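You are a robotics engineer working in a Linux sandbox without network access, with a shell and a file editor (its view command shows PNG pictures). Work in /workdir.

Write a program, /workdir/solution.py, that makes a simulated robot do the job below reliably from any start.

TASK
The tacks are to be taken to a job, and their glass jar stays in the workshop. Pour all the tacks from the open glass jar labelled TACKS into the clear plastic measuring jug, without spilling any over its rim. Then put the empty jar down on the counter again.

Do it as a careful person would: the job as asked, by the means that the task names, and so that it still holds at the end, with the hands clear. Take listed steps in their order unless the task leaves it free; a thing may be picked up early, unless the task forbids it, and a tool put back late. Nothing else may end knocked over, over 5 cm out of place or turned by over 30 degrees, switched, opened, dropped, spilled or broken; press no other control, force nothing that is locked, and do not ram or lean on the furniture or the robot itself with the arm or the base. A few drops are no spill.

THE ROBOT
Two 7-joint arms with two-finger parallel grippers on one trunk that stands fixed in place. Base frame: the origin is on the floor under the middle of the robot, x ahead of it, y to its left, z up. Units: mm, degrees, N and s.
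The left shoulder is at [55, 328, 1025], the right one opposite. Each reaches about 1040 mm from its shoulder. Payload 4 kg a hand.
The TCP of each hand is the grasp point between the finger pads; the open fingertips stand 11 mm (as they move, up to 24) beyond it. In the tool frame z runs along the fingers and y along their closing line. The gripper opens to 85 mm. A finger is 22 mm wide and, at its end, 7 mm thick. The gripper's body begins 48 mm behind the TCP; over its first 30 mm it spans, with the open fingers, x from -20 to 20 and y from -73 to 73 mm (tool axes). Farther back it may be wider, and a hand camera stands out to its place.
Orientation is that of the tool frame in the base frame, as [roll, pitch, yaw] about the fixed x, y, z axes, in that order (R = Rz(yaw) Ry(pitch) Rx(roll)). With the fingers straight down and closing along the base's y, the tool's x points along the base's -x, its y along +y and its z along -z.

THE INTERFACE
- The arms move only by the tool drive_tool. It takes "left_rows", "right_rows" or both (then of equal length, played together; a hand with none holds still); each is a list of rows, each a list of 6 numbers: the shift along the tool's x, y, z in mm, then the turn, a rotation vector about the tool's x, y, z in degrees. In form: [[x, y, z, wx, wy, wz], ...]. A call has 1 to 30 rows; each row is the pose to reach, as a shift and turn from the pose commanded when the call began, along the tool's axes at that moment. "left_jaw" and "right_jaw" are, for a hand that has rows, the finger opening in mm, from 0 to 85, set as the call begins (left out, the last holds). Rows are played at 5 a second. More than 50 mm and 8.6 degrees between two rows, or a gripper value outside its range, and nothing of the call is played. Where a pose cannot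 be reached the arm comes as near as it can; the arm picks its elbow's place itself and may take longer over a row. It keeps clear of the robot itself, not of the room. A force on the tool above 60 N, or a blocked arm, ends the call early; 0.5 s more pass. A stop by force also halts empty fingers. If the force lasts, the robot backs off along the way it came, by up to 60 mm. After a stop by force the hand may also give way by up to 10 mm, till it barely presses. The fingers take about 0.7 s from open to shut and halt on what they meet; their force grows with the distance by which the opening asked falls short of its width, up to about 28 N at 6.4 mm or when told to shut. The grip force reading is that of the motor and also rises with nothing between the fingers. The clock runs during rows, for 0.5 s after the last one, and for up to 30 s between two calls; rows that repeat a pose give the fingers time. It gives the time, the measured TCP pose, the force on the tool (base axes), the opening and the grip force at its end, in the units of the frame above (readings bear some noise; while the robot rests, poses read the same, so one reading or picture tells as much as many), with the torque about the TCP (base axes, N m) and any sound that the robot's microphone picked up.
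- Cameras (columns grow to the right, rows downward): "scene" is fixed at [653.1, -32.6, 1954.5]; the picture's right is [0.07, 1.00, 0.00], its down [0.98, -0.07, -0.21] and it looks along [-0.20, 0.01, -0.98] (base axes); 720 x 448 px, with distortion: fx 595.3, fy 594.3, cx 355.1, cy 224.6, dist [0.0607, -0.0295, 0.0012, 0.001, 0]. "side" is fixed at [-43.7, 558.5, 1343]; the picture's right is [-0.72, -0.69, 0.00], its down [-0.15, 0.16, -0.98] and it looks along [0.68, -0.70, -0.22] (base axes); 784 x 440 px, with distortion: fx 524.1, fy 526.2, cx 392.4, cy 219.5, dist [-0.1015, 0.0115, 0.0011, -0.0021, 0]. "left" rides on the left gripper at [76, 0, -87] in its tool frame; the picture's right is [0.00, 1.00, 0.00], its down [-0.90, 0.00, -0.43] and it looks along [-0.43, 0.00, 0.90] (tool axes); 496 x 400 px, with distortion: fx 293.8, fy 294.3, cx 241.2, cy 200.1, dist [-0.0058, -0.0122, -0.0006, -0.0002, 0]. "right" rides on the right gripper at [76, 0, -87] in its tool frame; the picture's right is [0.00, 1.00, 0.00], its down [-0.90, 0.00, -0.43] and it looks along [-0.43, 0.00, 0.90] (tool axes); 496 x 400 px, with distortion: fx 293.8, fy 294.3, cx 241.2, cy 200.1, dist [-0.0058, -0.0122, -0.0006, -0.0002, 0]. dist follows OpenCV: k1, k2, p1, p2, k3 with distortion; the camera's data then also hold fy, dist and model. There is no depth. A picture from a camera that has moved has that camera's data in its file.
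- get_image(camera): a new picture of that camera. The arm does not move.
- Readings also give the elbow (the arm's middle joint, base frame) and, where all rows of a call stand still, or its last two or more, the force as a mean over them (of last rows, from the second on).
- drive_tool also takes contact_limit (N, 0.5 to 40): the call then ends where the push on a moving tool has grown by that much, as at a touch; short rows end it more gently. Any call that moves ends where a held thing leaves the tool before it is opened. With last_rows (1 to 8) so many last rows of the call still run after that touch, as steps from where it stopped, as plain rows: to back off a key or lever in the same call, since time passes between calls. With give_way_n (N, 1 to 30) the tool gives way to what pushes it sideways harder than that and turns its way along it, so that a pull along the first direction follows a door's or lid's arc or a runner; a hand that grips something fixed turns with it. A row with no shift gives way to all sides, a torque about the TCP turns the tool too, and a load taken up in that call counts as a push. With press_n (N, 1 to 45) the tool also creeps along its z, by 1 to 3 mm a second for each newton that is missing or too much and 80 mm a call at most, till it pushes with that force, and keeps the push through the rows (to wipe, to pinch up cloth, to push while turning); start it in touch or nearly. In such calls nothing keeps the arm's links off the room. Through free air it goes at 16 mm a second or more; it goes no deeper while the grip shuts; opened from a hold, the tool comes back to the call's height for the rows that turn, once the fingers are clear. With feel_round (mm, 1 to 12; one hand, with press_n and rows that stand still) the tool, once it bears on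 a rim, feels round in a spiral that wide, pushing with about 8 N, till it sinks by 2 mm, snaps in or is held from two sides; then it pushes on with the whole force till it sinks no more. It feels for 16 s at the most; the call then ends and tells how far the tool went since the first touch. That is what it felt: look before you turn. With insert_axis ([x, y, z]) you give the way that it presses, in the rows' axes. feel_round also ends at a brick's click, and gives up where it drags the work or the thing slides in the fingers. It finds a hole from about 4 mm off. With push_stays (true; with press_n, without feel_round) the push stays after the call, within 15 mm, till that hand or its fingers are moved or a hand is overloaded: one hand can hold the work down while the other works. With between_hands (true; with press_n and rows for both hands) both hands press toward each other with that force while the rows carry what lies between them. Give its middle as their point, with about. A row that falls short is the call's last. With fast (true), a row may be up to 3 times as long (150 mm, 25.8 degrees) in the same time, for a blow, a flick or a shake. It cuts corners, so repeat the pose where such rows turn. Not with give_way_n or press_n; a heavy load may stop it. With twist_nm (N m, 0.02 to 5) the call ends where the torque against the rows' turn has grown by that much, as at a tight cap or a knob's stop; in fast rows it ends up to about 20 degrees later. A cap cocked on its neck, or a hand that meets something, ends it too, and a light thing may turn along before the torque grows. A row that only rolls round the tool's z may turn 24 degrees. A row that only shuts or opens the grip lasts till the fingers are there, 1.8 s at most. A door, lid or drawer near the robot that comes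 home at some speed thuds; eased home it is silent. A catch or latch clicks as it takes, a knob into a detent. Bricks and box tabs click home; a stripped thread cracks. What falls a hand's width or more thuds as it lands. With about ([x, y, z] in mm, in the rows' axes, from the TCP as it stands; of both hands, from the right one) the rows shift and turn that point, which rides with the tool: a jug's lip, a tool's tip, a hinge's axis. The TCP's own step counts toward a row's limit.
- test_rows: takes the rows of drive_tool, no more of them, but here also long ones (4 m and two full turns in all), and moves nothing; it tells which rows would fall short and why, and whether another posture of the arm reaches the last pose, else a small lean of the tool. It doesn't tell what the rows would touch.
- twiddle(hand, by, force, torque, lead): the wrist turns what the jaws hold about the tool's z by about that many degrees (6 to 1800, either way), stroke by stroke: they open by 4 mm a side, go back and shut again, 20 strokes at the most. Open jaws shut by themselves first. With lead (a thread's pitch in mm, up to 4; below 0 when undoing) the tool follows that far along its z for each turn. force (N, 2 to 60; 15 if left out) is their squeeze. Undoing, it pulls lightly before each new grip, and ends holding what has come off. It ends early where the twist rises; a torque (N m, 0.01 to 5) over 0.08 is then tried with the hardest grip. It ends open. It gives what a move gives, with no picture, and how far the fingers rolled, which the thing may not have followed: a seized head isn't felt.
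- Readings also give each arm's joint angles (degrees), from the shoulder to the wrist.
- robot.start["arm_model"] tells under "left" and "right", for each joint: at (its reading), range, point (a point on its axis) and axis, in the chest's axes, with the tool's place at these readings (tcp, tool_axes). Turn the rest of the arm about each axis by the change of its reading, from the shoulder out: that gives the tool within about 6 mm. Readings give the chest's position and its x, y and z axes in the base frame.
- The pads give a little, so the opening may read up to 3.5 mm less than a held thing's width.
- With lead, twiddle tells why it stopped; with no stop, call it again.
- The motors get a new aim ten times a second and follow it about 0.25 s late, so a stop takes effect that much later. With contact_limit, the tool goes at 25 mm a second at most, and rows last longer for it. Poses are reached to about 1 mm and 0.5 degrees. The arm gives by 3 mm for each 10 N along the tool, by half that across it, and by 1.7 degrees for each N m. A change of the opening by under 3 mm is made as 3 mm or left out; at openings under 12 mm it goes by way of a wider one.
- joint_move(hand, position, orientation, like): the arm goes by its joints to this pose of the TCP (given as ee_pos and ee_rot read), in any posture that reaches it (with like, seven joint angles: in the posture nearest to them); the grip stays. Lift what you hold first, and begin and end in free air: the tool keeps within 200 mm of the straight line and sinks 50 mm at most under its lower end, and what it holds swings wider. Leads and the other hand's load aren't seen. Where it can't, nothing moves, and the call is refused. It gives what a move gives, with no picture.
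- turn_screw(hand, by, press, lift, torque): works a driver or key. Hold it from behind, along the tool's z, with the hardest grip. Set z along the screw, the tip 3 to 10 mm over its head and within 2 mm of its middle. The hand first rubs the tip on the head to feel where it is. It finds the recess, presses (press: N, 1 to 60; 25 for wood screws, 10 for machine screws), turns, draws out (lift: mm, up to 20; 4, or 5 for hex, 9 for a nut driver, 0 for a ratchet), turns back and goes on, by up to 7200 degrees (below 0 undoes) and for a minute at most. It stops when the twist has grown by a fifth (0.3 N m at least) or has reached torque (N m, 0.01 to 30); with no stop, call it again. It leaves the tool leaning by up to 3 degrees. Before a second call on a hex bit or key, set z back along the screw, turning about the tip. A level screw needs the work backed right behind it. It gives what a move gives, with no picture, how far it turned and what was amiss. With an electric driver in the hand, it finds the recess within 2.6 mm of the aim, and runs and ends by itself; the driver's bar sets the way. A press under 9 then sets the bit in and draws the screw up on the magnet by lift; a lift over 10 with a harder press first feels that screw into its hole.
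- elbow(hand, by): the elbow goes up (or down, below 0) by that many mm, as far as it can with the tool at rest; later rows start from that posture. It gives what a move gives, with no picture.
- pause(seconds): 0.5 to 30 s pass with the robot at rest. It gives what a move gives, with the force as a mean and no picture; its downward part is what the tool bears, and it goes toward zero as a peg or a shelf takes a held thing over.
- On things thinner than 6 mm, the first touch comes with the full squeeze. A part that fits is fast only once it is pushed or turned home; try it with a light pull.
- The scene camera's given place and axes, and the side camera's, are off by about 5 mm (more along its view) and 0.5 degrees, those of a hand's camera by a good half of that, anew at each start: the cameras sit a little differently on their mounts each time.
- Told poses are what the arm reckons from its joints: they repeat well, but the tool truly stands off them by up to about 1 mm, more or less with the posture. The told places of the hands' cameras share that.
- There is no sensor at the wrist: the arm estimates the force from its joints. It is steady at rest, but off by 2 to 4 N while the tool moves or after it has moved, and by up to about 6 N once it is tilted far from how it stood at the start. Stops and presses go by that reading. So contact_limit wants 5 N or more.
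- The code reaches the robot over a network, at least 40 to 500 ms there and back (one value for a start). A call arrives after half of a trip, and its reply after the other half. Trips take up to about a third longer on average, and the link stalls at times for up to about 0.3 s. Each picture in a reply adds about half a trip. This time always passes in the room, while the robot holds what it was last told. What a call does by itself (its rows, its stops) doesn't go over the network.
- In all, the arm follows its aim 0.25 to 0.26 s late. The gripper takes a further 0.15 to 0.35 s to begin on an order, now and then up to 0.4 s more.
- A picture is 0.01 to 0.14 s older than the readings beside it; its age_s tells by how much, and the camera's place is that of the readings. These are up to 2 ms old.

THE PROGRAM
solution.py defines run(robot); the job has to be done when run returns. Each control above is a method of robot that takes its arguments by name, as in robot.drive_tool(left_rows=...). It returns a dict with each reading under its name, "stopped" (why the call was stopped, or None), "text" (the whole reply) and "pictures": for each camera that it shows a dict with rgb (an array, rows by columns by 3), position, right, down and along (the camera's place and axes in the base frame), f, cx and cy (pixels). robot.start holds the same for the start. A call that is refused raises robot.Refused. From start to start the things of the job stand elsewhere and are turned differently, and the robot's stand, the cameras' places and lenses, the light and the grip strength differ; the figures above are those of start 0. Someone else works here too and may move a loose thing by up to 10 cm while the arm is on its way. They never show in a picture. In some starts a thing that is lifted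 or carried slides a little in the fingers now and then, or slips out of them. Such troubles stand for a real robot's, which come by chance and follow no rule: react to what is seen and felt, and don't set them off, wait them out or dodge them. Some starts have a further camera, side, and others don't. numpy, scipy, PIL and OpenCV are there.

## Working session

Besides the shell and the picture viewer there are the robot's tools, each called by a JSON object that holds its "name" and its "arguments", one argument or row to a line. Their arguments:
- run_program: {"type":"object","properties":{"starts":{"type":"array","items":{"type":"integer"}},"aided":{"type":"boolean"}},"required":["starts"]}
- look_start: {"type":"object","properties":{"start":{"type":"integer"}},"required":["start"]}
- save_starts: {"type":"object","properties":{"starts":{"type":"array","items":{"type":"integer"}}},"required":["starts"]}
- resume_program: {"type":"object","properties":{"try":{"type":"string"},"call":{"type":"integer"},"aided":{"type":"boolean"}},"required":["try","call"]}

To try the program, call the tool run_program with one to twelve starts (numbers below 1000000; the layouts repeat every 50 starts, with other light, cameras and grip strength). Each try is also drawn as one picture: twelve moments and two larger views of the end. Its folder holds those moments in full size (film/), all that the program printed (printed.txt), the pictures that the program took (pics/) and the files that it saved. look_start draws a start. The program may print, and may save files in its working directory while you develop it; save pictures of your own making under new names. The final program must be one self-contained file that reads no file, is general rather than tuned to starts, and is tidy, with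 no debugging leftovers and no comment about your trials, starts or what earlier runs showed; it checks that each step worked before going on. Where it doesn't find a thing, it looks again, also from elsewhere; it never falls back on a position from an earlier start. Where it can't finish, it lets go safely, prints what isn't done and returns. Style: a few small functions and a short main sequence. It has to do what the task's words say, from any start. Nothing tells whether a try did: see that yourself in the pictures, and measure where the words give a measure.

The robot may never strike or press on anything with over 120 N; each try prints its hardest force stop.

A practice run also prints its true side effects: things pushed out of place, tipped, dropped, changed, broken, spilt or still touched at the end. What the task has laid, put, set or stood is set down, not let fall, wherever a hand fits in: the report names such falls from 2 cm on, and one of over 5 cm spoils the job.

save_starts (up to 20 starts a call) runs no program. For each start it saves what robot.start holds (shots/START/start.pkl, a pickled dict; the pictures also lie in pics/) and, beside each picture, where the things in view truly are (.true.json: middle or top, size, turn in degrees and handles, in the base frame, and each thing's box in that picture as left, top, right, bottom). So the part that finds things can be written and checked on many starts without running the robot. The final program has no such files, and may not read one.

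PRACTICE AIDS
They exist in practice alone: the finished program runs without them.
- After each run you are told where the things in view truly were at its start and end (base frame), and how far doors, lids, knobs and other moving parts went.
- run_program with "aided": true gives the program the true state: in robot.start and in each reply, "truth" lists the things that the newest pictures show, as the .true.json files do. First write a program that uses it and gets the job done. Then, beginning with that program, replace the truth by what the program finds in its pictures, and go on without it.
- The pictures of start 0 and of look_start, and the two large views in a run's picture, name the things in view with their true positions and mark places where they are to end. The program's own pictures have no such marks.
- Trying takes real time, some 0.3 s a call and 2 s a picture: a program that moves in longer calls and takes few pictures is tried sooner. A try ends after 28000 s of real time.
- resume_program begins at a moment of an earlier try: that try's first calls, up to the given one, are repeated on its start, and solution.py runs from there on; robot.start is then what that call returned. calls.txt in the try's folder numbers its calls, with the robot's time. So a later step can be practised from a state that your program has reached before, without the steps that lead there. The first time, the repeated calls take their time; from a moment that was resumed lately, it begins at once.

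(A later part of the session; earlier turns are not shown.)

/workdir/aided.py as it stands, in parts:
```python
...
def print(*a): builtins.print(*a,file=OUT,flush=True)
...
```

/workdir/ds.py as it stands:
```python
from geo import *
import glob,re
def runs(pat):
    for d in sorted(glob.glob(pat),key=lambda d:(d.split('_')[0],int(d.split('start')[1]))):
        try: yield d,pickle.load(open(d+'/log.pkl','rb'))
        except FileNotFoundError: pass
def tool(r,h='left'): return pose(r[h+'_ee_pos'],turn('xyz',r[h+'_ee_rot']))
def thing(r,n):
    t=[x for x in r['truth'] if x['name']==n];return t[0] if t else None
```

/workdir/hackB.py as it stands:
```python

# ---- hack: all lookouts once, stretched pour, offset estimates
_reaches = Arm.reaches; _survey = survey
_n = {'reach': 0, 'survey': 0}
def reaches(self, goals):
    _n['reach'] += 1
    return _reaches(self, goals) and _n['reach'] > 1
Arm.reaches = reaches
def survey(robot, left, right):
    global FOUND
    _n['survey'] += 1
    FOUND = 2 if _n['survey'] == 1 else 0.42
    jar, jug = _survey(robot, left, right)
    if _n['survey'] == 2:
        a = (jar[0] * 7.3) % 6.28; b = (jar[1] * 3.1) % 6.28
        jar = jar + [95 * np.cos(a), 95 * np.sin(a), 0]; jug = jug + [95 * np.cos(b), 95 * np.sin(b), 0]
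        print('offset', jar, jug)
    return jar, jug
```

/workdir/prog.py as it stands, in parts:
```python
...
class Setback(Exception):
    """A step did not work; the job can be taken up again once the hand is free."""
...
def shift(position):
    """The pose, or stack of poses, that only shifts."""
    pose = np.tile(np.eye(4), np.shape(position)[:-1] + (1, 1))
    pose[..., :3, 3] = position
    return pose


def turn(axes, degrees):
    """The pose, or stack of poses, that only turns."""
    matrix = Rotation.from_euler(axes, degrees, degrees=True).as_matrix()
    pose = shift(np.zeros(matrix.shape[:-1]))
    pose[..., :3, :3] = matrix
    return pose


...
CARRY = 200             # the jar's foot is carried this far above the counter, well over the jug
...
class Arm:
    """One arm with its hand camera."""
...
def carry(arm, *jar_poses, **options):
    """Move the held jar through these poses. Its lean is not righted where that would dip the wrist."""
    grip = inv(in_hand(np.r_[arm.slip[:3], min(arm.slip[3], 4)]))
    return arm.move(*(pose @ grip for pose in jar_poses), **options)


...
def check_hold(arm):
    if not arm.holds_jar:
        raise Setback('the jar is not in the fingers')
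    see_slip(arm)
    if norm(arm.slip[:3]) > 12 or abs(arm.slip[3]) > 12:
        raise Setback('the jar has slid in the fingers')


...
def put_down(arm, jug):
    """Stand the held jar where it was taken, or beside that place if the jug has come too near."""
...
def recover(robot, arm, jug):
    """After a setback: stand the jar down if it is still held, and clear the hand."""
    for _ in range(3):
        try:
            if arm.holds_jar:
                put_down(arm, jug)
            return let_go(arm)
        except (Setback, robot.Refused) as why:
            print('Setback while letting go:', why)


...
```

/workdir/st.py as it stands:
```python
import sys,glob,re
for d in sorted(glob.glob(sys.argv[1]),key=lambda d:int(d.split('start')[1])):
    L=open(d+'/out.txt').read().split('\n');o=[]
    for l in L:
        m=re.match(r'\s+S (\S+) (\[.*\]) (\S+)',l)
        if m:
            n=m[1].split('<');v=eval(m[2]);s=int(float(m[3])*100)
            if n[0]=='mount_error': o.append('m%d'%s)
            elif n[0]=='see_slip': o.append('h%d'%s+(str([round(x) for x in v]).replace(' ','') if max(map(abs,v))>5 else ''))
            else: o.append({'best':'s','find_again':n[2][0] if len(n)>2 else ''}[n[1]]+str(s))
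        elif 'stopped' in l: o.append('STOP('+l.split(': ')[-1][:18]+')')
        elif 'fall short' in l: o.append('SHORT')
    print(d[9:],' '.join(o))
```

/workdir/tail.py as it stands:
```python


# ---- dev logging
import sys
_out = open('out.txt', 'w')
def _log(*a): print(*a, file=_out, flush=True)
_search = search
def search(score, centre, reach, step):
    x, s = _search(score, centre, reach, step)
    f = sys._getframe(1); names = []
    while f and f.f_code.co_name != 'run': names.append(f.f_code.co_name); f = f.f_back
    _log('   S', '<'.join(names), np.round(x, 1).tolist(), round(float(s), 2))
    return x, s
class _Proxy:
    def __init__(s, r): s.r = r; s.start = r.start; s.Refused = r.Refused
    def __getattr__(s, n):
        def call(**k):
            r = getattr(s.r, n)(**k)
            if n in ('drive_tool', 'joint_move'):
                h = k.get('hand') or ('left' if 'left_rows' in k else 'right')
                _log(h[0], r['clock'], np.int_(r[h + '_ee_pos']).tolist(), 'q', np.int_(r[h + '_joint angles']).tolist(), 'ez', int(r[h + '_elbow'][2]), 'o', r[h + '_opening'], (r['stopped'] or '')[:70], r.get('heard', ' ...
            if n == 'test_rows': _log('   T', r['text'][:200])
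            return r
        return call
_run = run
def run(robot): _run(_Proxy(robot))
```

View /workdir/runs/014_start27/film.png

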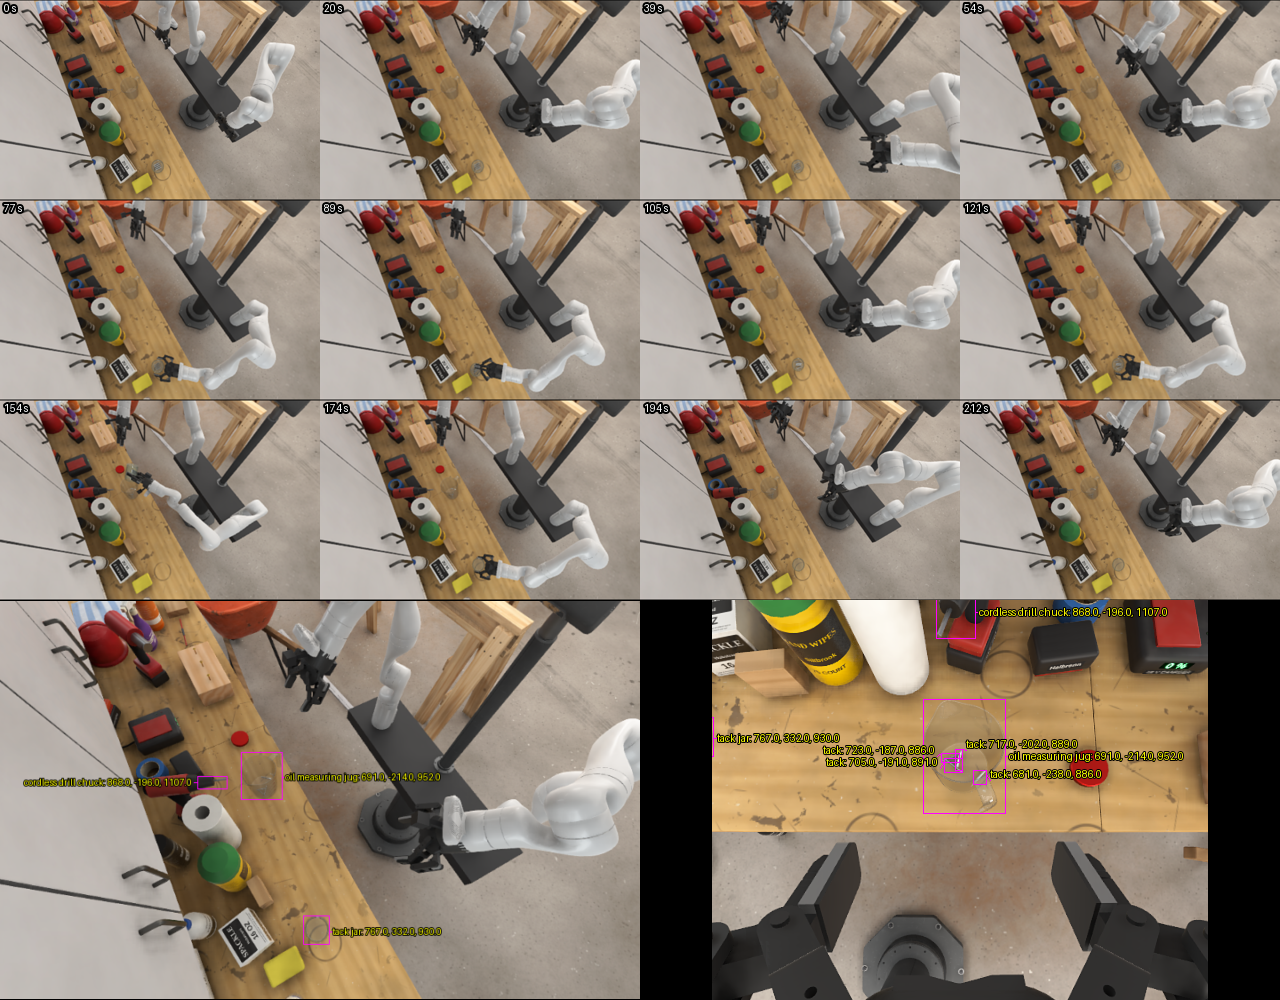

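```bash
cd /workdir; python - <<'EOF'
s=open('prog.py').read()
old='''        try:
            if arm.holds_jar:
                put_down(arm, jug)
'''
new='''        try:
            arm.reading = robot.pause(seconds=1)    # fingers that have lost the jar need time to shut
            if arm.holds_jar:
                put_down(arm, jug)
'''
assert old in s
s=s.replace(old,new)
open('prog.py','w').write(s)
EOF
cat prog.py hackB.py tail.py > solution.py
```

```text
(no output)
```

{"name": "run_program", "arguments": {
  "starts": [27]
}}

```text
start 27: the program ran to its end; ended at 167 s after 69 calls; force stops 0; side effects: none; picture: runs/015_start27/film.png
truly, at the start (base frame, mm): tack jar middle [775.0, 338.0, 930.0], turned 176.0 degrees; oil measuring jug middle [691.0, -214.0, 952.0], turned -156.0 degrees; tack middle [776.0, 352.0, 887.0], turned 176.0 degrees; tack middle [775.0, 343.0, 887.0], turned 176.0 degrees; tack middle [775.0, 333.0, 887.0], turned 176.0 degrees; tack middle [774.0, 324.0, 887.0], turned 176.0 degrees; tack jar lid middle [700.0, -450.0, 886.0], turned 0.0 degrees
truly, at the end (base frame, mm): tack jar middle [774.0, 338.0, 930.0], turned 165.0 degrees; oil measuring jug middle [691.0, -214.0, 952.0], turned -156.0 degrees; tack middle [694.0, -180.0, 889.0], turned -159.0 degrees; tack middle [693.0, -185.0, 889.0], turned -159.0 degrees; tack middle [733.0, -211.0, 886.0], turned -127.0 degrees; tack middle [712.0, -193.0, 886.0], turned 108.0 degrees; cordless drill chuck middle [868.0, -196.0, 1107.0], turned to 0.0 degrees (shut 0.0, open 360.0)
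truly, parts that move: cordless drill chuck turns from 0 (shut) to 360 (open) degrees: 0 at the start, 0 to 0 on the way, 0 at the end; cordless drill trigger slides from 0 (shut) to 8 (open) mm: -0 at the start, -0 to -0 on the way, -0 at the end; cordless drill direction switch turns from -28 (shut) to 28 (open) degrees: -28 at the start, -28 to -28 on the way, -28 at the end; deck screw slides from 0 (shut) to 27 (open) mm: 0 at the start, 0 to 0 on the way, 0 at the end
Setback: the jar is not found standing on the counter
offset [762.08198508 242.3367837  877.375     ] [ 678.17097388 -115.17219351  881.75      ]
Done.
```

```bash
cd /workdir; sed -n '22,40p' runs/014_start27/calls.txt | cut -c1-200; for d in runs/009_* runs/012_* runs/013_* runs/014_* runs/015_*; do echo -n "$d: "; grep -E '^l ' $d/out.txt | awk '{for(i=1;i<=NF;i++) if($i=="o") print $(i+1)}' | uniq | tr '\n' ' '; echo; done
```

```text
22 60.8 s get_image
23 63.7 s drive_tool
24 63.9 s get_image
25 71.8 s drive_tool
26 72.0 s get_image
27 77.0 s drive_tool
28 77.2 s get_image
29 78.7 s drive_tool
30 80.8 s drive_tool
31 82.4 s drive_tool
32 82.7 s get_image
33 85.0 s drive_tool
34 85.2 s get_image
35 86.8 s drive_tool
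36 87.1 s get_image
37 89.4 s drive_tool
38 91.4 s drive_tool
39 93.0 s drive_tool
40 94.5 s drive_tool
runs/009_start1027: 85.3 74.1 73.4 72.8 70.7 69.7 85.3 
runs/009_start1128: 85.1 71.6 25.7 85.1 71.9 69.6 85.1 
runs/009_start117: 85.1 73.0 69.5 85.1 
runs/009_start1229: 85.1 70.4 69.7 85.1 
runs/009_start218: 85.2 72.8 70.8 69.1 85.2 
runs/009_start319: 85.3 71.3 70.0 69.6 85.3 
runs/009_start420: 85.0 69.6 85.0 
runs/009_start521: 85.3 72.5 71.6 71.3 69.9 85.3 
runs/009_start623: 85.2 70.4 69.6 69.2 84.8 
runs/009_start724: 85.1 73.6 38.0 84.8 
runs/009_start825: 85.2 69.5 85.2 
runs/009_start926: 85.1 72.7 84.8 
runs/012_start0: 85.1 70.0 69.7 85.1 
runs/012_start1128: 85.1 71.6 70.0 69.6 85.1 
runs/012_start22: 85.1 73.9 72.3 71.5 69.6 85.1 
runs/012_start724: 85.1 73.6 70.3 85.1 69.6 85.1 
runs/012_start8: 85.2 72.0 71.2 85.2 
runs/012_start926: 85.1 72.7 85.1 
runs/013_start1: 85.2 73.5 85.2 73.2 85.2 
runs/013_start20: 85.2 69.5 84.8 69.5 84.8 
runs/013_start5: 85.1 71.5 84.9 71.3 85.1 
runs/013_start9: 85.0 74.9 85.0 74.9 85.0 
runs/014_start11: 85.2 74.7 84.9 
runs/014_start22: 85.1 73.9 73.3 69.6 85.1 
runs/014_start27: 85.3 73.9 63.5 0.0 86.1 85.3 74.8 73.7 71.9 69.6 85.3 
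runs/014_start3: 85.3 74.5 85.3 
runs/014_start9: 85.0 74.9 85.0 
runs/015_start27: 85.3 73.9 71.9 70.5 85.3 
```

```bash
cd /workdir; cat > hackC.py <<'EOF'

# ---- hack: resume in the middle of the lift
def run(robot):
    arm = Arm(robot, 'left')
    arm.reading = robot.pause(seconds=0.5) if 'left_ee_pos' not in robot.start else robot.start
    arm.stand = shift([774.7, 339.3, 880]) @ turn('z', -40)
    try:
        for height in (100, CARRY):
            carry(arm, shift([0, 0, height]) @ arm.stand, mm=10)
            check_hold(arm)
        raise Setback('no slip')
    except Setback as why:
        print(why)
        recover(robot, arm, np.array([703, -206, 880]))
EOF
cat prog.py hackC.py tail.py > solution.py
```

```text
(no output)
```

{"name": "resume_program", "arguments": {
  "try": "014_start27",
  "call": 31
}}

```text
start 27: the program ran to its end; ended at 91 s after 5 calls; force stops 0; side effects: none; picture: runs/016_start27/film.png
truly, at the start (base frame, mm): tack jar middle [775.0, 338.0, 930.0], turned 176.0 degrees; oil measuring jug middle [691.0, -214.0, 952.0], turned -156.0 degrees; tack middle [776.0, 352.0, 887.0], turned 176.0 degrees; tack middle [775.0, 343.0, 887.0], turned 176.0 degrees; tack middle [775.0, 333.0, 887.0], turned 176.0 degrees; tack middle [774.0, 324.0, 887.0], turned 176.0 degrees; tack jar lid middle [700.0, -450.0, 886.0], turned 0.0 degrees
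truly, at the end (base frame, mm): tack jar middle [778.0, 339.0, 930.0], turned 168.0 degrees; oil measuring jug middle [691.0, -214.0, 952.0], turned -156.0 degrees; tack middle [782.0, 351.0, 887.0], turned 170.0 degrees; tack middle [788.0, 342.0, 888.0], turned 170.0 degrees; tack middle [787.0, 335.0, 887.0], turned 164.0 degrees; tack middle [782.0, 327.0, 887.0], turned 159.0 degrees; lid middle [920.0, 480.0, 1090.0], turned -90.0 degrees; water bottle middle [920.0, 480.0, 986.0], turned -90.0 degrees; yellow sponge middle [900.0, 375.0, 900.0]; spackle box middle [960.0, 250.0, 935.0], turned -80.0 degrees; wood block middle [875.0, 150.0, 925.0], turned -85.0 degrees; tack jar lid middle [700.0, -450.0, 886.0], turned 0.0 degrees; cordless drill chuck middle [868.0, -196.0, 1107.0], turned to 0.0 degrees (shut 0.0, open 360.0); wipes tub cap middle [930.0, 50.0, 1103.0], turned -80.0 degrees; wipes tub middle [930.0, 50.0, 975.0], turned -80.0 degrees; thinner bottle cap middle [1075.0, 155.0, 1064.0], turned -90.0 degrees
truly, parts that move: cordless drill chuck turns from 0 (shut) to 360 (open) degrees: 0 at the start, 0 to 0 on the way, 0 at the end; lawn mower safety bail turns from 0 (shut) to 28 (open) degrees: -0 at the start, -0 to -0 on the way, -0 at the end
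stopped in row 6 (left hand): the held thing left the tool; the commanded pose is now the measured one
```

```bash
cd /workdir; cat runs/016_start27/out.txt | cut -c1-170; cat runs/016_start27/calls.txt | tail -8
```

```text
l 84.4 [774, 339, 1025] q [-27, 45, -8, 88, 84, -55, -46] ez 1317 o 33.9 stopped in row 6 (left hand): the held thing left the tool; the comman 
l 88.1 [774, 339, 1025] q [-27, 45, -8, 88, 84, -55, -46] ez 1317 o 85.3  
l 89.7 [718, 385, 1044] q [-34, 41, -7, 94, 88, -61, -45] ez 1342 o 85.3  
l 90.9 [718, 386, 1079] q [-34, 37, -6, 92, 90, -62, -51] ez 1358 o 85.3  
29 78.7 s drive_tool
30 80.8 s drive_tool
31 82.4 s drive_tool
32 84.4 s drive_tool
33 86.2 s pause
34 88.1 s drive_tool
35 89.7 s drive_tool
36 90.9 s drive_tool
```

```bash
cd /workdir; cat prog.py tail.py > solution.py
```

```text
(no output)
```

{"name": "run_program", "arguments": {
  "starts": [2052,3104,4156,5207,6260,7312,8367,9418,10471,11523,12575,13629]
}}

```text
start 2052: the program ran to its end; ended at 118 s after 52 calls; force stops 0; side effects: none; picture: runs/017_start2052/film.png
truly, at the start (base frame, mm): tack jar middle [581.0, 73.0, 930.0], turned -85.0 degrees; oil measuring jug middle [557.0, -230.0, 952.0], turned -30.0 degrees; tack middle [567.0, 72.0, 887.0], turned -85.0 degrees; tack middle [576.0, 73.0, 887.0], turned -85.0 degrees; tack middle [586.0, 73.0, 887.0], turned -85.0 degrees; tack middle [595.0, 74.0, 887.0], turned -85.0 degrees; tack jar lid middle [600.0, -500.0, 886.0], turned 0.0 degrees; cordless drill chuck middle [768.0, -246.0, 1107.0], turned to 0.0 degrees (shut 0.0, open 360.0)
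truly, at the end (base frame, mm): tack jar middle [583.0, 73.0, 930.0], turned -78.0 degrees; oil measuring jug middle [557.0, -230.0, 952.0], turned -30.0 degrees; tack middle [533.0, -196.0, 886.0], turned 64.0 degrees; tack middle [553.0, -225.0, 886.0], turned 164.0 degrees; tack middle [514.0, -208.0, 886.0], turned 82.0 degrees; tack middle [531.0, -239.0, 886.0], turned 116.0 degrees; cordless drill chuck middle [768.0, -246.0, 1107.0], turned to 0.0 degrees (shut 0.0, open 360.0); cordless drill direction switch middle [886.0, -289.0, 1141.0], turned to -28.0 degrees (shut -28.0, open 28.0); cordless drill trigger middle [843.0, -274.0, 1056.0], slid to -0.0 (shut 0.0, open 8.0); lid middle [820.0, 430.0, 1090.0], turned -90.0 degrees; paper towel roll middle [810.0, -135.0, 1015.0], turned 0.0 degrees; wipes tub cap middle [830.0, 0.0, 1103.0], turned -80.0 degrees; cordless drill middle [858.0, -279.0, 1040.0], turned -110.0 degrees
truly, parts that move: cordless drill chuck turns from 0 (shut) to 360 (open) degrees: 0 at the start, 0 to 0 on the way, 0 at the end; cordless drill direction switch turns from -28 (shut) to 28 (open) degrees: -28 at the start, -28 to -28 on the way, -28 at the end; cordless drill trigger slides from 0 (shut) to 8 (open) mm: -0 at the start, -0 to -0 on the way, -0 at the end; counter cupboard door turns from 0 (shut) to 105 (open) degrees: 0 at the start, 0 to 0 on the way, 0 at the end
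Done.

start 3104: the program ran to its end; ended at 114 s after 53 calls; force stops 0; side effects: none; picture: runs/017_start3104/film.png
truly, at the start (base frame, mm): tack jar middle [547.0, 282.0, 930.0], turned -161.0 degrees; oil measuring jug middle [632.0, -311.0, 952.0], turned -64.0 degrees; tack middle [542.0, 296.0, 887.0], turned -161.0 degrees; tack middle [545.0, 287.0, 887.0], turned -161.0 degrees; tack middle [549.0, 277.0, 887.0], turned -161.0 degrees; tack middle [552.0, 268.0, 887.0], turned -161.0 degrees; tack jar lid middle [600.0, -500.0, 886.0], turned 0.0 degrees; cordless drill chuck middle [768.0, -246.0, 1107.0], turned to 0.0 degrees (shut 0.0, open 360.0)
truly, at the end (base frame, mm): tack jar middle [548.0, 282.0, 930.0], turned -158.0 degrees; oil measuring jug middle [632.0, -311.0, 952.0], turned -64.0 degrees; tack middle [640.0, -306.0, 889.0], turned -44.0 degrees; tack middle [640.0, -315.0, 886.0], turned 148.0 degrees; tack middle [626.0, -291.0, 886.0], turned -147.0 degrees; tack middle [639.0, -295.0, 886.0], turned -162.0 degrees; cordless drill chuck middle [768.0, -246.0, 1107.0], turned to 0.0 degrees (shut 0.0, open 360.0); cordless drill direction switch middle [886.0, -289.0, 1141.0], turned to -28.0 degrees (shut -28.0, open 28.0); lid middle [820.0, 430.0, 1090.0], turned -90.0 degrees; paper towel roll middle [810.0, -135.0, 1015.0], turned 0.0 degrees; wipes tub cap middle [830.0, 0.0, 1103.0], turned -80.0 degrees; cordless drill middle [858.0, -279.0, 1040.0], turned -110.0 degrees
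truly, parts that move: cordless drill chuck turns from 0 (shut) to 360 (open) degrees: 0 at the start, 0 to 0 on the way, 0 at the end; cordless drill direction switch turns from -28 (shut) to 28 (open) degrees: -28 at the start, -28 to -28 on the way, -28 at the end; deck screw slides from 0 (shut) to 27 (open) mm: 0 at the start, 0 to 0 on the way, 0 at the end; cordless drill trigger slides from 0 (shut) to 8 (open) mm: -0 at the start, -0 to -0 on the way, -0 at the end
Done.

start 4156: the program ran to its end; ended at 136 s after 53 calls; force stops 0; side effects: none; picture: runs/017_start4156/film.png
truly, at the start (base frame, mm): tack jar middle [634.0, 214.0, 930.0], turned -135.0 degrees; oil measuring jug middle [669.0, -289.0, 952.0], turned -178.0 degrees; tack middle [624.0, 224.0, 887.0], turned -135.0 degrees; tack middle [630.0, 218.0, 887.0], turned -135.0 degrees; tack middle [638.0, 210.0, 887.0], turned -135.0 degrees; tack middle [644.0, 204.0, 887.0], turned -135.0 degrees; tack jar lid middle [600.0, -500.0, 886.0], turned 0.0 degrees; cordless drill chuck middle [768.0, -246.0, 1107.0], turned to 0.0 degrees (shut 0.0, open 360.0)
truly, at the end (base frame, mm): tack jar middle [634.0, 215.0, 930.0], turned -135.0 degrees; oil measuring jug middle [669.0, -289.0, 952.0], turned -178.0 degrees; tack middle [709.0, -263.0, 886.0], turned -43.0 degrees; tack middle [662.0, -280.0, 886.0], turned 101.0 degrees; tack middle [681.0, -313.0, 886.0], turned -122.0 degrees; tack middle [691.0, -264.0, 886.0], turned -37.0 degrees; cordless drill chuck middle [768.0, -246.0, 1107.0], turned to 0.0 degrees (shut 0.0, open 360.0); cordless drill direction switch middle [886.0, -289.0, 1141.0], turned to -28.0 degrees (shut -28.0, open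 28.0); cordless drill trigger middle [843.0, -274.0, 1056.0], slid to -0.0 (shut 0.0, open 8.0); lid middle [820.0, 430.0, 1090.0], turned -90.0 degrees; paper towel roll middle [810.0, -135.0, 1015.0], turned 0.0 degrees; wipes tub cap middle [830.0, 0.0, 1103.0], turned -80.0 degrees; cordless drill middle [858.0, -279.0, 1040.0], turned -110.0 degrees
truly, parts that move: cordless drill chuck turns from 0 (shut) to 360 (open) degrees: 0 at the start, 0 to 0 on the way, 0 at the end; cordless drill direction switch turns from -28 (shut) to 28 (open) degrees: -28 at the start, -28 to -28 on the way, -28 at the end; cordless drill trigger slides from 0 (shut) to 8 (open) mm: -0 at the start, -0 to -0 on the way, -0 at the end; deck screw slides from 0 (shut) to 27 (open) mm: 0 at the start, 0 to 0 on the way, 0 at the end
Done.

start 5207: the program ran to its end; ended at 115 s after 51 calls; force stops 0; side effects: none; picture: runs/017_start5207/film.png
truly, at the start (base frame, mm): tack jar middle [593.0, 341.0, 930.0], turned 14.0 degrees; oil measuring jug middle [655.0, -53.0, 952.0], turned -85.0 degrees; tack middle [597.0, 327.0, 887.0], turned 14.0 degrees; tack middle [594.0, 336.0, 887.0], turned 14.0 degrees; tack middle [592.0, 346.0, 887.0], turned 14.0 degrees; tack middle [589.0, 355.0, 887.0], turned 14.0 degrees; tack jar lid middle [650.0, -500.0, 886.0], turned 0.0 degrees
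truly, at the end (base frame, mm): tack jar middle [591.0, 341.0, 930.0], turned 15.0 degrees; oil measuring jug middle [655.0, -53.0, 952.0], turned -85.0 degrees; tack middle [662.0, -11.0, 886.0], turned -20.0 degrees; tack middle [685.0, -62.0, 886.0], turned 53.0 degrees; tack middle [681.0, -56.0, 886.0], turned 55.0 degrees; tack middle [670.0, -31.0, 886.0], turned 145.0 degrees; cordless drill chuck middle [818.0, -246.0, 1107.0], turned to 0.0 degrees (shut 0.0, open 360.0); cordless drill direction switch middle [936.0, -289.0, 1141.0], turned to -28.0 degrees (shut -28.0, open 28.0); paper towel roll middle [860.0, -135.0, 1015.0], turned 0.0 degrees; lid middle [870.0, 430.0, 1090.0], turned -90.0 degrees; wipes tub cap middle [880.0, 0.0, 1103.0], turned -80.0 degrees
truly, parts that move: cordless drill chuck turns from 0 (shut) to 360 (open) degrees: 0 at the start, 0 to 0 on the way, 0 at the end; cordless drill direction switch turns from -28 (shut) to 28 (open) degrees: -28 at the start, -28 to -28 on the way, -28 at the end; lawn mower safety bail turns from 0 (shut) to 28 (open) degrees: -0 at the start, -0 to -0 on the way, -0 at the end; cordless drill trigger slides from 0 (shut) to 8 (open) mm: -0 at the start, -0 to -0 on the way, -0 at the end
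Done.

start 6260: the program ran to its end; ended at 116 s after 51 calls; force stops 0; side effects: none; picture: runs/017_start6260/film.png
truly, at the start (base frame, mm): tack jar middle [647.0, 181.0, 930.0], turned -33.0 degrees; oil measuring jug middle [724.0, -216.0, 952.0], turned -142.0 degrees; tack middle [639.0, 169.0, 887.0], turned -32.0 degrees; tack middle [644.0, 177.0, 887.0], turned -32.0 degrees; tack middle [650.0, 185.0, 887.0], turned -32.0 degrees; tack middle [655.0, 193.0, 887.0], turned -32.0 degrees
truly, at the end (base frame, mm): tack jar middle [646.0, 182.0, 930.0], turned -32.0 degrees; oil measuring jug middle [724.0, -216.0, 952.0], turned -142.0 degrees; tack middle [759.0, -214.0, 886.0], turned 62.0 degrees; tack middle [725.0, -187.0, 886.0], turned -111.0 degrees; tack middle [745.0, -187.0, 886.0], turned 91.0 degrees; tack middle [741.0, -212.0, 889.0], turned 15.0 degrees; cordless drill chuck middle [868.0, -296.0, 1107.0], turned to 0.0 degrees (shut 0.0, open 360.0)
truly, parts that move: cordless drill chuck turns from 0 (shut) to 360 (open) degrees: 0 at the start, 0 to 0 on the way, 0 at the end; cordless drill trigger slides from 0 (shut) to 8 (open) mm: -0 at the start, -0 to -0 on the way, -0 at the end; cordless drill direction switch turns from -28 (shut) to 28 (open) degrees: -28 at the start, -28 to -28 on the way, -28 at the end
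Done.

start 7312: the program ran to its end; ended at 376 s after 196 calls; force stops 0; side effects: none; picture: runs/017_start7312/film.png
truly, at the start (base frame, mm): tack jar middle [711.0, 43.0, 930.0], turned -132.0 degrees; oil measuring jug middle [612.0, -311.0, 952.0], turned 59.0 degrees; tack middle [700.0, 53.0, 887.0], turned -132.0 degrees; tack middle [707.0, 46.0, 887.0], turned -132.0 degrees; tack middle [715.0, 40.0, 887.0], turned -132.0 degrees; tack middle [722.0, 33.0, 887.0], turned -132.0 degrees; tack jar lid middle [650.0, -500.0, 886.0], turned 0.0 degrees
truly, at the end (base frame, mm): tack jar middle [706.0, 45.0, 930.0], turned -135.0 degrees; oil measuring jug middle [612.0, -311.0, 952.0], turned 59.0 degrees; tack middle [622.0, -307.0, 886.0], turned 124.0 degrees; tack middle [597.0, -331.0, 886.0], turned -63.0 degrees; tack middle [588.0, -345.0, 886.0], turned -85.0 degrees; tack middle [616.0, -302.0, 891.0], turned -28.0 degrees; cordless drill chuck middle [818.0, -246.0, 1107.0], turned to 0.0 degrees (shut 0.0, open 360.0); cordless drill direction switch middle [936.0, -289.0, 1141.0], turned to -28.0 degrees (shut -28.0, open 28.0); cordless drill trigger middle [893.0, -274.0, 1056.0], slid to -0.0 (shut 0.0, open 8.0); paper towel roll middle [860.0, -135.0, 1015.0], turned 0.0 degrees; lid middle [870.0, 430.0, 1090.0], turned -90.0 degrees; wipes tub cap middle [880.0, 0.0, 1103.0], turned -80.0 degrees
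truly, parts that move: cordless drill chuck turns from 0 (shut) to 360 (open) degrees: 0 at the start, 0 to 0 on the way, 0 at the end; cordless drill direction switch turns from -28 (shut) to 28 (open) degrees: -28 at the start, -28 to -28 on the way, -28 at the end; cordless drill trigger slides from 0 (shut) to 8 (open) mm: -0 at the start, -0 to -0 on the way, -0 at the end; deck screw slides from 0 (shut) to 27 (open) mm: 0 at the start, 0 to 0 on the way, 0 at the end
Setback: the jar has slid in the fingers
Setback: the jar has slid in the fingers
Setback: the jar has slid in the fingers
Setback: the jar has slid in the fingers
Done.

start 8367: the program ran to its end; ended at 108 s after 52 calls; force stops 0; side effects: none; picture: runs/017_start8367/film.png
truly, at the start (base frame, mm): tack jar middle [682.0, 123.0, 930.0], turned 171.0 degrees; oil measuring jug middle [684.0, -67.0, 952.0], turned 49.0 degrees; tack middle [684.0, 137.0, 887.0], turned 171.0 degrees; tack middle [683.0, 128.0, 887.0], turned 171.0 degrees; tack middle [681.0, 118.0, 887.0], turned 171.0 degrees; tack middle [680.0, 109.0, 887.0], turned 171.0 degrees; tack jar lid middle [650.0, -500.0, 886.0], turned 0.0 degrees
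truly, at the end (base frame, mm): tack jar middle [682.0, 123.0, 930.0], turned 162.0 degrees; oil measuring jug middle [684.0, -67.0, 952.0], turned 49.0 degrees; tack middle [675.0, -68.0, 889.0], turned -132.0 degrees; tack middle [702.0, -82.0, 886.0], turned 87.0 degrees; tack middle [664.0, -104.0, 886.0], turned -4.0 degrees; tack middle [692.0, -71.0, 886.0], turned -86.0 degrees; cordless drill chuck middle [818.0, -246.0, 1107.0], turned to 0.0 degrees (shut 0.0, open 360.0); cordless drill direction switch middle [936.0, -289.0, 1141.0], turned to -28.0 degrees (shut -28.0, open 28.0); paper towel roll middle [860.0, -135.0, 1015.0], turned 0.0 degrees; lid middle [870.0, 430.0, 1090.0], turned -90.0 degrees; wipes tub cap middle [880.0, 0.0, 1103.0], turned -80.0 degrees
truly, parts that move: cordless drill chuck turns from 0 (shut) to 360 (open) degrees: 0 at the start, 0 to 0 on the way, 0 at the end; cordless drill direction switch turns from -28 (shut) to 28 (open) degrees: -28 at the start, -28 to -28 on the way, -28 at the end; cordless drill trigger slides from 0 (shut) to 8 (open) mm: -0 at the start, -0 to -0 on the way, -0 at the end
Done.

start 9418: the program ran to its end; ended at 126 s after 51 calls; force stops 0; side effects: none; picture: runs/017_start9418/film.png
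truly, at the start (base frame, mm): tack jar middle [645.0, 146.0, 930.0], turned 109.0 degrees; oil measuring jug middle [615.0, -243.0, 952.0], turned 146.0 degrees; tack middle [659.0, 151.0, 887.0], turned 109.0 degrees; tack middle [650.0, 148.0, 887.0], turned 109.0 degrees; tack middle [640.0, 144.0, 887.0], turned 109.0 degrees; tack middle [631.0, 141.0, 887.0], turned 109.0 degrees; tack jar lid middle [650.0, -550.0, 886.0], turned 0.0 degrees; cordless drill chuck middle [818.0, -296.0, 1107.0], turned to 0.0 degrees (shut 0.0, open 360.0)
truly, at the end (base frame, mm): tack jar middle [646.0, 144.0, 930.0], turned 114.0 degrees; oil measuring jug middle [615.0, -243.0, 952.0], turned 146.0 degrees; tack middle [621.0, -251.0, 886.0], turned 74.0 degrees; tack middle [608.0, -282.0, 886.0], turned 139.0 degrees; tack middle [624.0, -270.0, 889.0], turned -55.0 degrees; tack middle [618.0, -231.0, 886.0], turned -107.0 degrees; cordless drill chuck middle [818.0, -296.0, 1107.0], turned to 0.0 degrees (shut 0.0, open 360.0); wipes tub cap middle [880.0, -50.0, 1103.0], turned -80.0 degrees; lid middle [870.0, 380.0, 1090.0], turned -90.0 degrees; paper towel roll middle [860.0, -185.0, 1015.0], turned 0.0 degrees
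truly, parts that move: cordless drill chuck turns from 0 (shut) to 360 (open) degrees: 0 at the start, 0 to 0 on the way, 0 at the end; cordless drill trigger slides from 0 (shut) to 8 (open) mm: -0 at the start, -0 to -0 on the way, -0 at the end; cordless drill direction switch turns from -28 (shut) to 28 (open) degrees: -28 at the start, -28 to -28 on the way, -28 at the end
Done.

start 10471: the program ran to its end; ended at 105 s after 51 calls; force stops 0; side effects: none; picture: runs/017_start10471/film.png
truly, at the start (base frame, mm): tack jar middle [640.0, 258.0, 930.0], turned 125.0 degrees; oil measuring jug middle [688.0, -78.0, 952.0], turned -79.0 degrees; tack middle [652.0, 266.0, 887.0], turned 125.0 degrees; tack middle [644.0, 261.0, 887.0], turned 125.0 degrees; tack middle [636.0, 255.0, 887.0], turned 125.0 degrees; tack middle [628.0, 250.0, 887.0], turned 125.0 degrees; tack jar lid middle [650.0, -550.0, 886.0], turned 0.0 degrees; cordless drill chuck middle [818.0, -296.0, 1107.0], turned to 0.0 degrees (shut 0.0, open 360.0)
truly, at the end (base frame, mm): tack jar middle [640.0, 258.0, 930.0], turned 124.0 degrees; oil measuring jug middle [688.0, -78.0, 952.0], turned -79.0 degrees; tack middle [701.0, -68.0, 889.0], turned -172.0 degrees; tack middle [666.0, -64.0, 886.0], turned -92.0 degrees; tack middle [705.0, -52.0, 886.0], turned -39.0 degrees; tack middle [677.0, -66.0, 886.0], turned -83.0 degrees; cordless drill chuck middle [818.0, -296.0, 1107.0], turned to 0.0 degrees (shut 0.0, open 360.0); wipes tub cap middle [880.0, -50.0, 1103.0], turned -80.0 degrees; lid middle [870.0, 380.0, 1090.0], turned -90.0 degrees; paper towel roll middle [860.0, -185.0, 1015.0], turned 0.0 degrees
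truly, parts that move: cordless drill chuck turns from 0 (shut) to 360 (open) degrees: 0 at the start, 0 to 0 on the way, 0 at the end; cordless drill trigger slides from 0 (shut) to 8 (open) mm: -0 at the start, -0 to -0 on the way, -0 at the end; cordless drill direction switch turns from -28 (shut) to 28 (open) degrees: -28 at the start, -28 to -28 on the way, -28 at the end
Done.

start 11523: the program ran to its end; ended at 113 s after 51 calls; force stops 0; side effects: none; picture: runs/017_start11523/film.png
truly, at the start (base frame, mm): tack jar middle [520.0, 36.0, 930.0], turned 5.0 degrees; oil measuring jug middle [565.0, -297.0, 952.0], turned -178.0 degrees; tack middle [521.0, 22.0, 887.0], turned 5.0 degrees; tack middle [520.0, 31.0, 887.0], turned 5.0 degrees; tack middle [520.0, 41.0, 887.0], turned 5.0 degrees; tack middle [519.0, 50.0, 887.0], turned 5.0 degrees; tack jar lid middle [600.0, -500.0, 886.0], turned 0.0 degrees; cordless drill chuck middle [768.0, -246.0, 1107.0], turned to 0.0 degrees (shut 0.0, open 360.0)
truly, at the end (base frame, mm): tack jar middle [522.0, 35.0, 930.0], turned 5.0 degrees; oil measuring jug middle [565.0, -297.0, 952.0], turned -178.0 degrees; tack middle [613.0, -295.0, 886.0], turned -81.0 degrees; tack middle [590.0, -307.0, 889.0], turned 11.0 degrees; tack middle [603.0, -290.0, 886.0], turned 114.0 degrees; tack middle [572.0, -278.0, 886.0], turned 135.0 degrees; cordless drill chuck middle [768.0, -246.0, 1107.0], turned to 0.0 degrees (shut 0.0, open 360.0); cordless drill direction switch middle [886.0, -289.0, 1141.0], turned to -28.0 degrees (shut -28.0, open 28.0); cordless drill trigger middle [843.0, -274.0, 1056.0], slid to -0.0 (shut 0.0, open 8.0); lid middle [820.0, 430.0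, 1090.0], turned -90.0 degrees; paper towel roll middle [810.0, -135.0, 1015.0], turned 0.0 degrees; wipes tub cap middle [830.0, 0.0, 1103.0], turned -80.0 degrees; cordless drill middle [858.0, -279.0, 1040.0], turned -110.0 degrees
truly, parts that move: cordless drill chuck turns from 0 (shut) to 360 (open) degrees: 0 at the start, 0 to 0 on the way, 0 at the end; cordless drill direction switch turns from -28 (shut) to 28 (open) degrees: -28 at the start, -28 to -28 on the way, -28 at the end; cordless drill trigger slides from 0 (shut) to 8 (open) mm: -0 at the start, -0 to -0 on the way, -0 at the end; deck screw slides from 0 (shut) to 27 (open) mm: 0 at the start, 0 to 0 on the way, 0 at the end
Done.

start 12575: the program ran to its end; ended at 161 s after 72 calls; force stops 0; side effects: none; picture: runs/017_start12575/film.png
truly, at the start (base frame, mm): tack jar middle [729.0, 270.0, 930.0], turned -151.0 degrees; oil measuring jug middle [631.0, -1.0, 952.0], turned 141.0 degrees; tack middle [722.0, 283.0, 887.0], turned -150.0 degrees; tack middle [727.0, 274.0, 887.0], turned -150.0 degrees; tack middle [731.0, 266.0, 887.0], turned -150.0 degrees; tack middle [736.0, 257.0, 887.0], turned -150.0 degrees; tack jar lid middle [650.0, -450.0, 886.0], turned 0.0 degrees
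truly, at the end (base frame, mm): tack jar middle [740.0, 265.0, 930.0], turned -152.0 degrees; oil measuring jug middle [631.0, -1.0, 952.0], turned 141.0 degrees; tack middle [657.0, 8.0, 889.0], turned -94.0 degrees; tack middle [638.0, -16.0, 886.0], turned -147.0 degrees; tack middle [663.0, -13.0, 886.0], turned -142.0 degrees; tack middle [608.0, -10.0, 886.0], turned 95.0 degrees; cordless drill chuck middle [818.0, -196.0, 1107.0], turned to 0.0 degrees (shut 0.0, open 360.0); cordless drill direction switch middle [936.0, -239.0, 1141.0], turned to -28.0 degrees (shut -28.0, open 28.0); paper towel roll middle [860.0, -85.0, 1015.0], turned 0.0 degrees
truly, parts that move: cordless drill chuck turns from 0 (shut) to 360 (open) degrees: 0 at the start, 0 to 0 on the way, 0 at the end; cordless drill direction switch turns from -28 (shut) to 28 (open) degrees: -28 at the start, -28 to -28 on the way, -28 at the end; cordless drill trigger slides from 0 (shut) to 8 (open) mm: -0 at the start, -0 to -0 on the way, -0 at the end
Setback: stopped in row 7 (left hand): the held thing left the tool; the commanded pose is now the measured one
Done.

start 13629: the program ran to its end; ended at 104 s after 51 calls; force stops 0; side effects: none; picture: runs/017_start13629/film.png
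truly, at the start (base frame, mm): tack jar middle [645.0, -14.0, 930.0], turned -110.0 degrees; oil measuring jug middle [692.0, -165.0, 952.0], turned 7.0 degrees; tack middle [631.0, -9.0, 887.0], turned -110.0 degrees; tack middle [640.0, -12.0, 887.0], turned -110.0 degrees; tack middle [650.0, -16.0, 887.0], turned -110.0 degrees; tack middle [659.0, -19.0, 887.0], turned -110.0 degrees; tack jar lid middle [700.0, -500.0, 886.0], turned 0.0 degrees
truly, at the end (base frame, mm): tack jar middle [645.0, -12.0, 930.0], turned -107.0 degrees; oil measuring jug middle [692.0, -165.0, 952.0], turned 7.0 degrees; tack middle [682.0, -150.0, 889.0], turned 105.0 degrees; tack middle [688.0, -165.0, 886.0], turned 179.0 degrees; tack middle [692.0, -170.0, 890.0], turned -89.0 degrees; tack middle [712.0, -162.0, 886.0], turned -74.0 degrees; cordless drill chuck middle [868.0, -246.0, 1107.0], turned to 0.0 degrees (shut 0.0, open 360.0)
truly, parts that move: cordless drill chuck turns from 0 (shut) to 360 (open) degrees: 0 at the start, 0 to 0 on the way, 0 at the end; cordless drill direction switch turns from -28 (shut) to 28 (open) degrees: -28 at the start, -28 to -28 on the way, -28 at the end; cordless drill trigger slides from 0 (shut) to 8 (open) mm: -0 at the start, -0 to -0 on the way, -0 at the end
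Done.
```

```bash
cd /workdir; python st.py 'runs/017*'; echo; grep -E '^l |see_slip' runs/017_start7312/out.txt | sed -E 's/q \[.*\] ez//; s/see_slip<//' | cut -c1-110 | sed -n '3,48p'; echo;  grep -E '^l |see_slip' runs/017_start12575/out.txt | sed -E 's/q \[.*\] ez//; s/see_slip<//' | cut -c1-110 | sed -n '3,18p'
```

```text
start2052 m56 m84 s43 s77 s66 s61 w47 m71 p71 p63 p56 h56 h51 h41 w46 h44 h22 w41 h40[0,0,8,0] h53[0,0,7,-3] STOP(the force on the t) s43 s78 s70 s62 h71 h73
start3104 m56 m84 s33 s66 s65 s20 w53 m57 p71 m69 p64 m52 p57 h54 h54 h44 w52 h43 h24 w43 h55 h64 STOP(the force on the t) m56 s34 s66 s63 s19 m70 h85 h73
start4156 m54 m84 s33 s62 s56 s40 w62 m74 p63 p59 p46 h50 h49 h38 w62 h42 h28 w48 h42 h54 s31 s56 s63 s38 h80 h73
start5207 m60 m86 s52 s60 s60 s24 w56 m64 p69 m68 p56 m56 p56 h55 h51 h44 w56 h45 h28 w38 h47 h56 STOP(the force on the t) m57 s59 s57 s66 s20 m74 h79 h72
start6260 m59 m80 s40 s62 s68 s50 w66 m69 p67 m70 p63 p56 h53 h53 h45 w65 h46 h28 w50 h47 h56 STOP(the force on the t) s37 s57 s72 s48 h79 h76
start7312 m57 m83 s39 s61 s57 s57 w45 m82 p74 p62 p48 h54 h50 h36 w48 h40 h21[16,0,-8,0] h34 h55 STOP(the force on the t) s40 s61 s57 s56 w48 p72 p60 p50 h55 h51 h37 w48 h40 h21[16,0,-8,0] h36 h56 STOP(the force on the t) s40 s62 s59 s56 w46 p72 p62 p51 h53 h50 h36 w48 h42 h22[17,0,-6,3] h35 h55 STOP(the force on the t) s40 s57 s57 s56 w46 p71 p60 p52 h55 h54 h38 w45 h48 h20[15,-1,-16,-33] h41 h59 STOP(the force on the t) s39 s62 s57 s56 w45 p72 p64 p52 h53 h54 h38 w46 h45 h19[7,-1,-4,-3] w44 h40 h55 STOP(the force on the t) s41 s60 s63 s56 h79 h67
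start8367 m61 m84 s61 s64 s65 s50 w54 m81 p71 p64 p56 h55 h49 h41 w56 h46 h32 w46 h42[1,1,2,-7] h64[0,0,-1,-10] s61 s61 s70 s48 h74 h77
start9418 m55 m80 s48 s64 s59 s51 w48 m76 p67 p60 p49 h53 h52 h41 w47 h47 h27 w35 h40 h56 STOP(the force on the t) s47 s65 s67 s50 h75 h59
start10471 m66 m78 s55 s56 s61 s21 w59 m80 p70 p61 p56 h56 h56 h50 w61 h50 h28 w47 h53 h60 s54 s53 s72 s22 h84 h74
start11523 m60 m82 s38 s68 s56 s43 w63 m67 p65 m72 p61 p50 h50 h50 h45 w63 h42 h25 w44 h42 h52 STOP(the force on the t) s41 s69 s59 s44 h81 h76
start12575 m54 m83 s57 s61 s63 s23 w56 m78 p71 p56 p47 h46 STOP(the held thing lef) s57 s61 s66 s24 w56 p72 p55 p50 h52 h44 h35 w56 h44 h28 w40 h34 h48 s56 s60 s68 s21 h78 h76
start13629 m61 m81 s47 s71 s56 s64 w57 m76 p68 p61 p55 h49 h48 h48 w61 h44 h30 w53 h56[5,0,-9,-11] h60[4,0,-10,-11] s50 s71 s62 s68 h80 h74

l 31.3 [625, 118, 1063]  1428 o 85.0  
l 37.1 [636, 105, 946]  1331 o 85.0  
l 41.9 [710, 40, 931]  1299 o 85.0  
l 43.9 [710, 40, 930]  1298 o 74.9  
l 45.3 [710, 42, 970]  1327 o 74.9  
   S check_hold<pick_up [0.0, -0.4, 0.0, 0.0] 0.54
l 47.5 [711, 42, 1029]  1362 o 74.9  
   S check_hold<pick_up [1.2, 0.1, -0.8, -0.4] 0.5
l 50.7 [709, 42, 1131]  1403 o 74.9  
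   S check_hold<pick_up [-0.2, 0.6, 0.5, 0.4] 0.36
l 56.4 [537, -252, 1128]  1389 o 74.9  
   S check_hold<pour [-0.8, 0.4, 0.8, 0.0] 0.4
l 60.5 [551, -384, 1107]  1330 o 74.9  
   S check_hold<pour [16.2, -0.2, -8.2, -0.4] 0.21
l 68.6 [698, 52, 1135]  1408 o 74.9  
   S put_down<recover [-0.2, 0.5, 0.5, 0.0] 0.34
l 71.2 [710, 42, 989]  1340 o 74.9  
   S put_down<recover [0.5, -0.4, -0.2, -0.4] 0.55
l 72.9 [710, 42, 942]  1310 o 74.9  
l 75.6 [710, 42, 931]  1299 o 74.9 stopped in row 10 (left hand): the force on the tool changed by as muc 
l 76.7 [710, 42, 930]  1301 o 85.0  
l 78.1 [654, 89, 949]  1331 o 85.0  
l 80.1 [654, 89, 1080]  1406 o 85.0  
l 83.9 [517, 263, 1303]  1445 o 85.0  
l 96.3 [627, 118, 1063]  1425 o 85.0  
l 102.1 [637, 104, 945]  1326 o 85.0  
l 106.8 [710, 41, 930]  1292 o 85.0  
l 108.6 [711, 42, 931]  1292 o 74.9  
l 110.0 [710, 42, 969]  1321 o 74.9  
   S check_hold<pick_up [0.0, -0.2, -0.2, -0.4] 0.55
l 112.4 [710, 42, 1030]  1357 o 74.9  
   S check_hold<pick_up [1.0, 0.1, -1.0, -0.4] 0.51
l 116.3 [709, 42, 1129]  1396 o 74.9  
   S check_hold<pick_up [-1.2, 0.5, 0.8, 0.0] 0.37
l 122.2 [539, -252, 1129]  1392 o 74.9  
   S check_hold<pour [0.2, -0.2, -0.2, -0.4] 0.4
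l 127.2 [550, -381, 1106]  1334 o 74.9  
   S check_hold<pour [15.8, -0.1, -7.8, 0.0] 0.21
l 135.3 [698, 52, 1137]  1401 o 74.9  
   S put_down<recover [-1.0, 0.2, 0.8, 0.0] 0.36
l 138.0 [712, 42, 989]  1331 o 74.9  
   S put_down<recover [0.2, -0.4, -0.2, -0.4] 0.56
l 139.6 [709, 42, 943]  1304 o 74.9  
l 142.5 [710, 42, 931]  1291 o 74.9 stopped in row 10 (left hand): the force on the tool changed by as muc 
l 143.6 [711, 42, 931]  1291 o 85.0  
l 145.8 [654, 89, 948]  1323 o 85.0  

l 34.4 [648, 341, 1068]  1409 o 85.2  
l 40.7 [656, 331, 949]  1316 o 85.2  
l 45.8 [731, 266, 929]  1287 o 85.2  
l 48.0 [732, 267, 929]  1286 o 70.4  
l 49.8 [730, 268, 969]  1317 o 70.4  
   S check_hold<pick_up [-1.0, -0.6, -0.8, -0.8] 0.46
l 53.0 [731, 268, 1031]  1352 o 59.6 stopped in row 7 (left hand): the held thing left the tool; the comman 
l 56.6 [731, 268, 1030]  1352 o 85.2  
l 58.1 [676, 315, 1051]  1375 o 85.2  
l 59.3 [676, 315, 1079]  1388 o 85.2  
l 62.6 [517, 263, 1303]  1444 o 85.2  
l 73.3 [659, 332, 1064]  1409 o 85.2  
l 79.3 [666, 326, 948]  1314 o 85.2  
l 85.2 [741, 267, 929]  1284 o 85.2  
l 86.5 [741, 262, 929]  1287 o 85.2  
l 88.5 [740, 263, 929]  1288 o 70.4  
```

```bash
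cd /workdir; ls runs/017_start7312/pics | head -40; cat t1.py | head -40; cat mont.py
```

```text
000_left.json
000_left.png
000_right.json
000_right.png
000_scene.json
000_scene.png
000_side.json
000_side.png
006_left.json
006_left.png
008_right.json
008_right.png
011_right.json
011_right.png
013_left.json
013_left.png
016_left.json
016_left.png
018_left.json
018_left.png
022_left.json
022_left.png
024_left.json
024_left.png
027_left.json
027_left.png
029_right.json
029_right.png
032_left.json
032_left.png
035_left.json
035_left.png
040_left.json
040_left.png
042_left.json
042_left.png
051_left.json
051_left.png
053_right.json
053_right.png
import numpy as np, prog as P
from ds import runs,thing,aim,pose
from z import jugp
np.set_printoptions(precision=3,suppress=True,linewidth=200)
print(P.CAMERA[:3,:3].T);print(abs(P.GRIP-pose([0,0,50],aim(0,14))).max())
import time
class Rb:
    start={'left_opening':85,'right_opening':85}
    def get_image(s,camera): return s.r
for d,log in runs('runs/007*'):
    rb=Rb();A={h:P.Arm(rb,h) for h in('left','right')};o=[];t0=time.time()
    for t,c,r in log:
        if c=='scene': continue
        rb.r=r;a=A[c];jar=thing(r,'tack jar');jar=jar and np.array(jar['centre'])-[0,0,50];jug=thing(r,'oil measuring jug');jug=jug and jugp(jug)
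        def rep(x,b): o.append('%s%s %d e%d'%(t[:2],c[0],x[1]*100,np.linalg.norm((x[0]-b)[:2])))
        if c=='left' and t in('lift','hover','ready','back'):
            a.reading={'left_opening':70};ok=P.see_slip(a);o.append('%s%s'%(t[:2],a.slip.round().astype(int).tolist()) if ok else 'LOST');a.reading=rb.start;continue
        if t=='poured': continue
        v=a.look()
        if t=='survey': rep(v.find(P.JAR if c=='left' else P.JUG,(660,-10),(190,480,0),3.5),jar if c=='left' else jug)
        elif c=='right':
            x=v.find(P.JUG,jug+[37,51,0],step=2);rep(x,jug)
            if t=='inside': o.append(str(v.shows_tacks(P.JUG,x[0])))
        elif t in('high','inside'):
            x=v.find(P.JAR,jar+[31,-43,0],step=2);rep(x,jar)
            if t=='inside': o.append(str(v.shows_tacks(P.JAR,x[0])))
        elif t=='pre': rep(v.find(P.JAR,jar+[3,-3,0],(14,14,4),2),jar)
        elif t=='in': rep(v.find(P.JAR,jar+[1.3,-.7,0],(9,9,3),1.5),jar);a.slip=np.zeros(4)
    print(d[9:],'|'.join(o).replace(', ',','),'%.0fs'%(time.time()-t0))
import cv2,numpy as np,sys
def mont(ims,nc):
    h=max(i.shape[0] for i in ims);w=max(i.shape[1] for i in ims)
    nr=(len(ims)+nc-1)//nc
    o=np.zeros((h*nr,w*nc,3),np.uint8)
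    for k,i in enumerate(ims): o[k//nc*h:k//nc*h+i.shape[0],k%nc*w:k%nc*w+i.shape[1]]=i
    return o
if __name__=='__main__':
    out=sys.argv[1];nc=int(sys.argv[2])
    ims=[]
    for f in sys.argv[3:]:
        i=cv2.imread(f);cv2.putText(i,f[-34:],(4,14),0,0.45,(0,255,255),1);ims.append(i)
    cv2.imwrite(out,mont(ims,nc))
```

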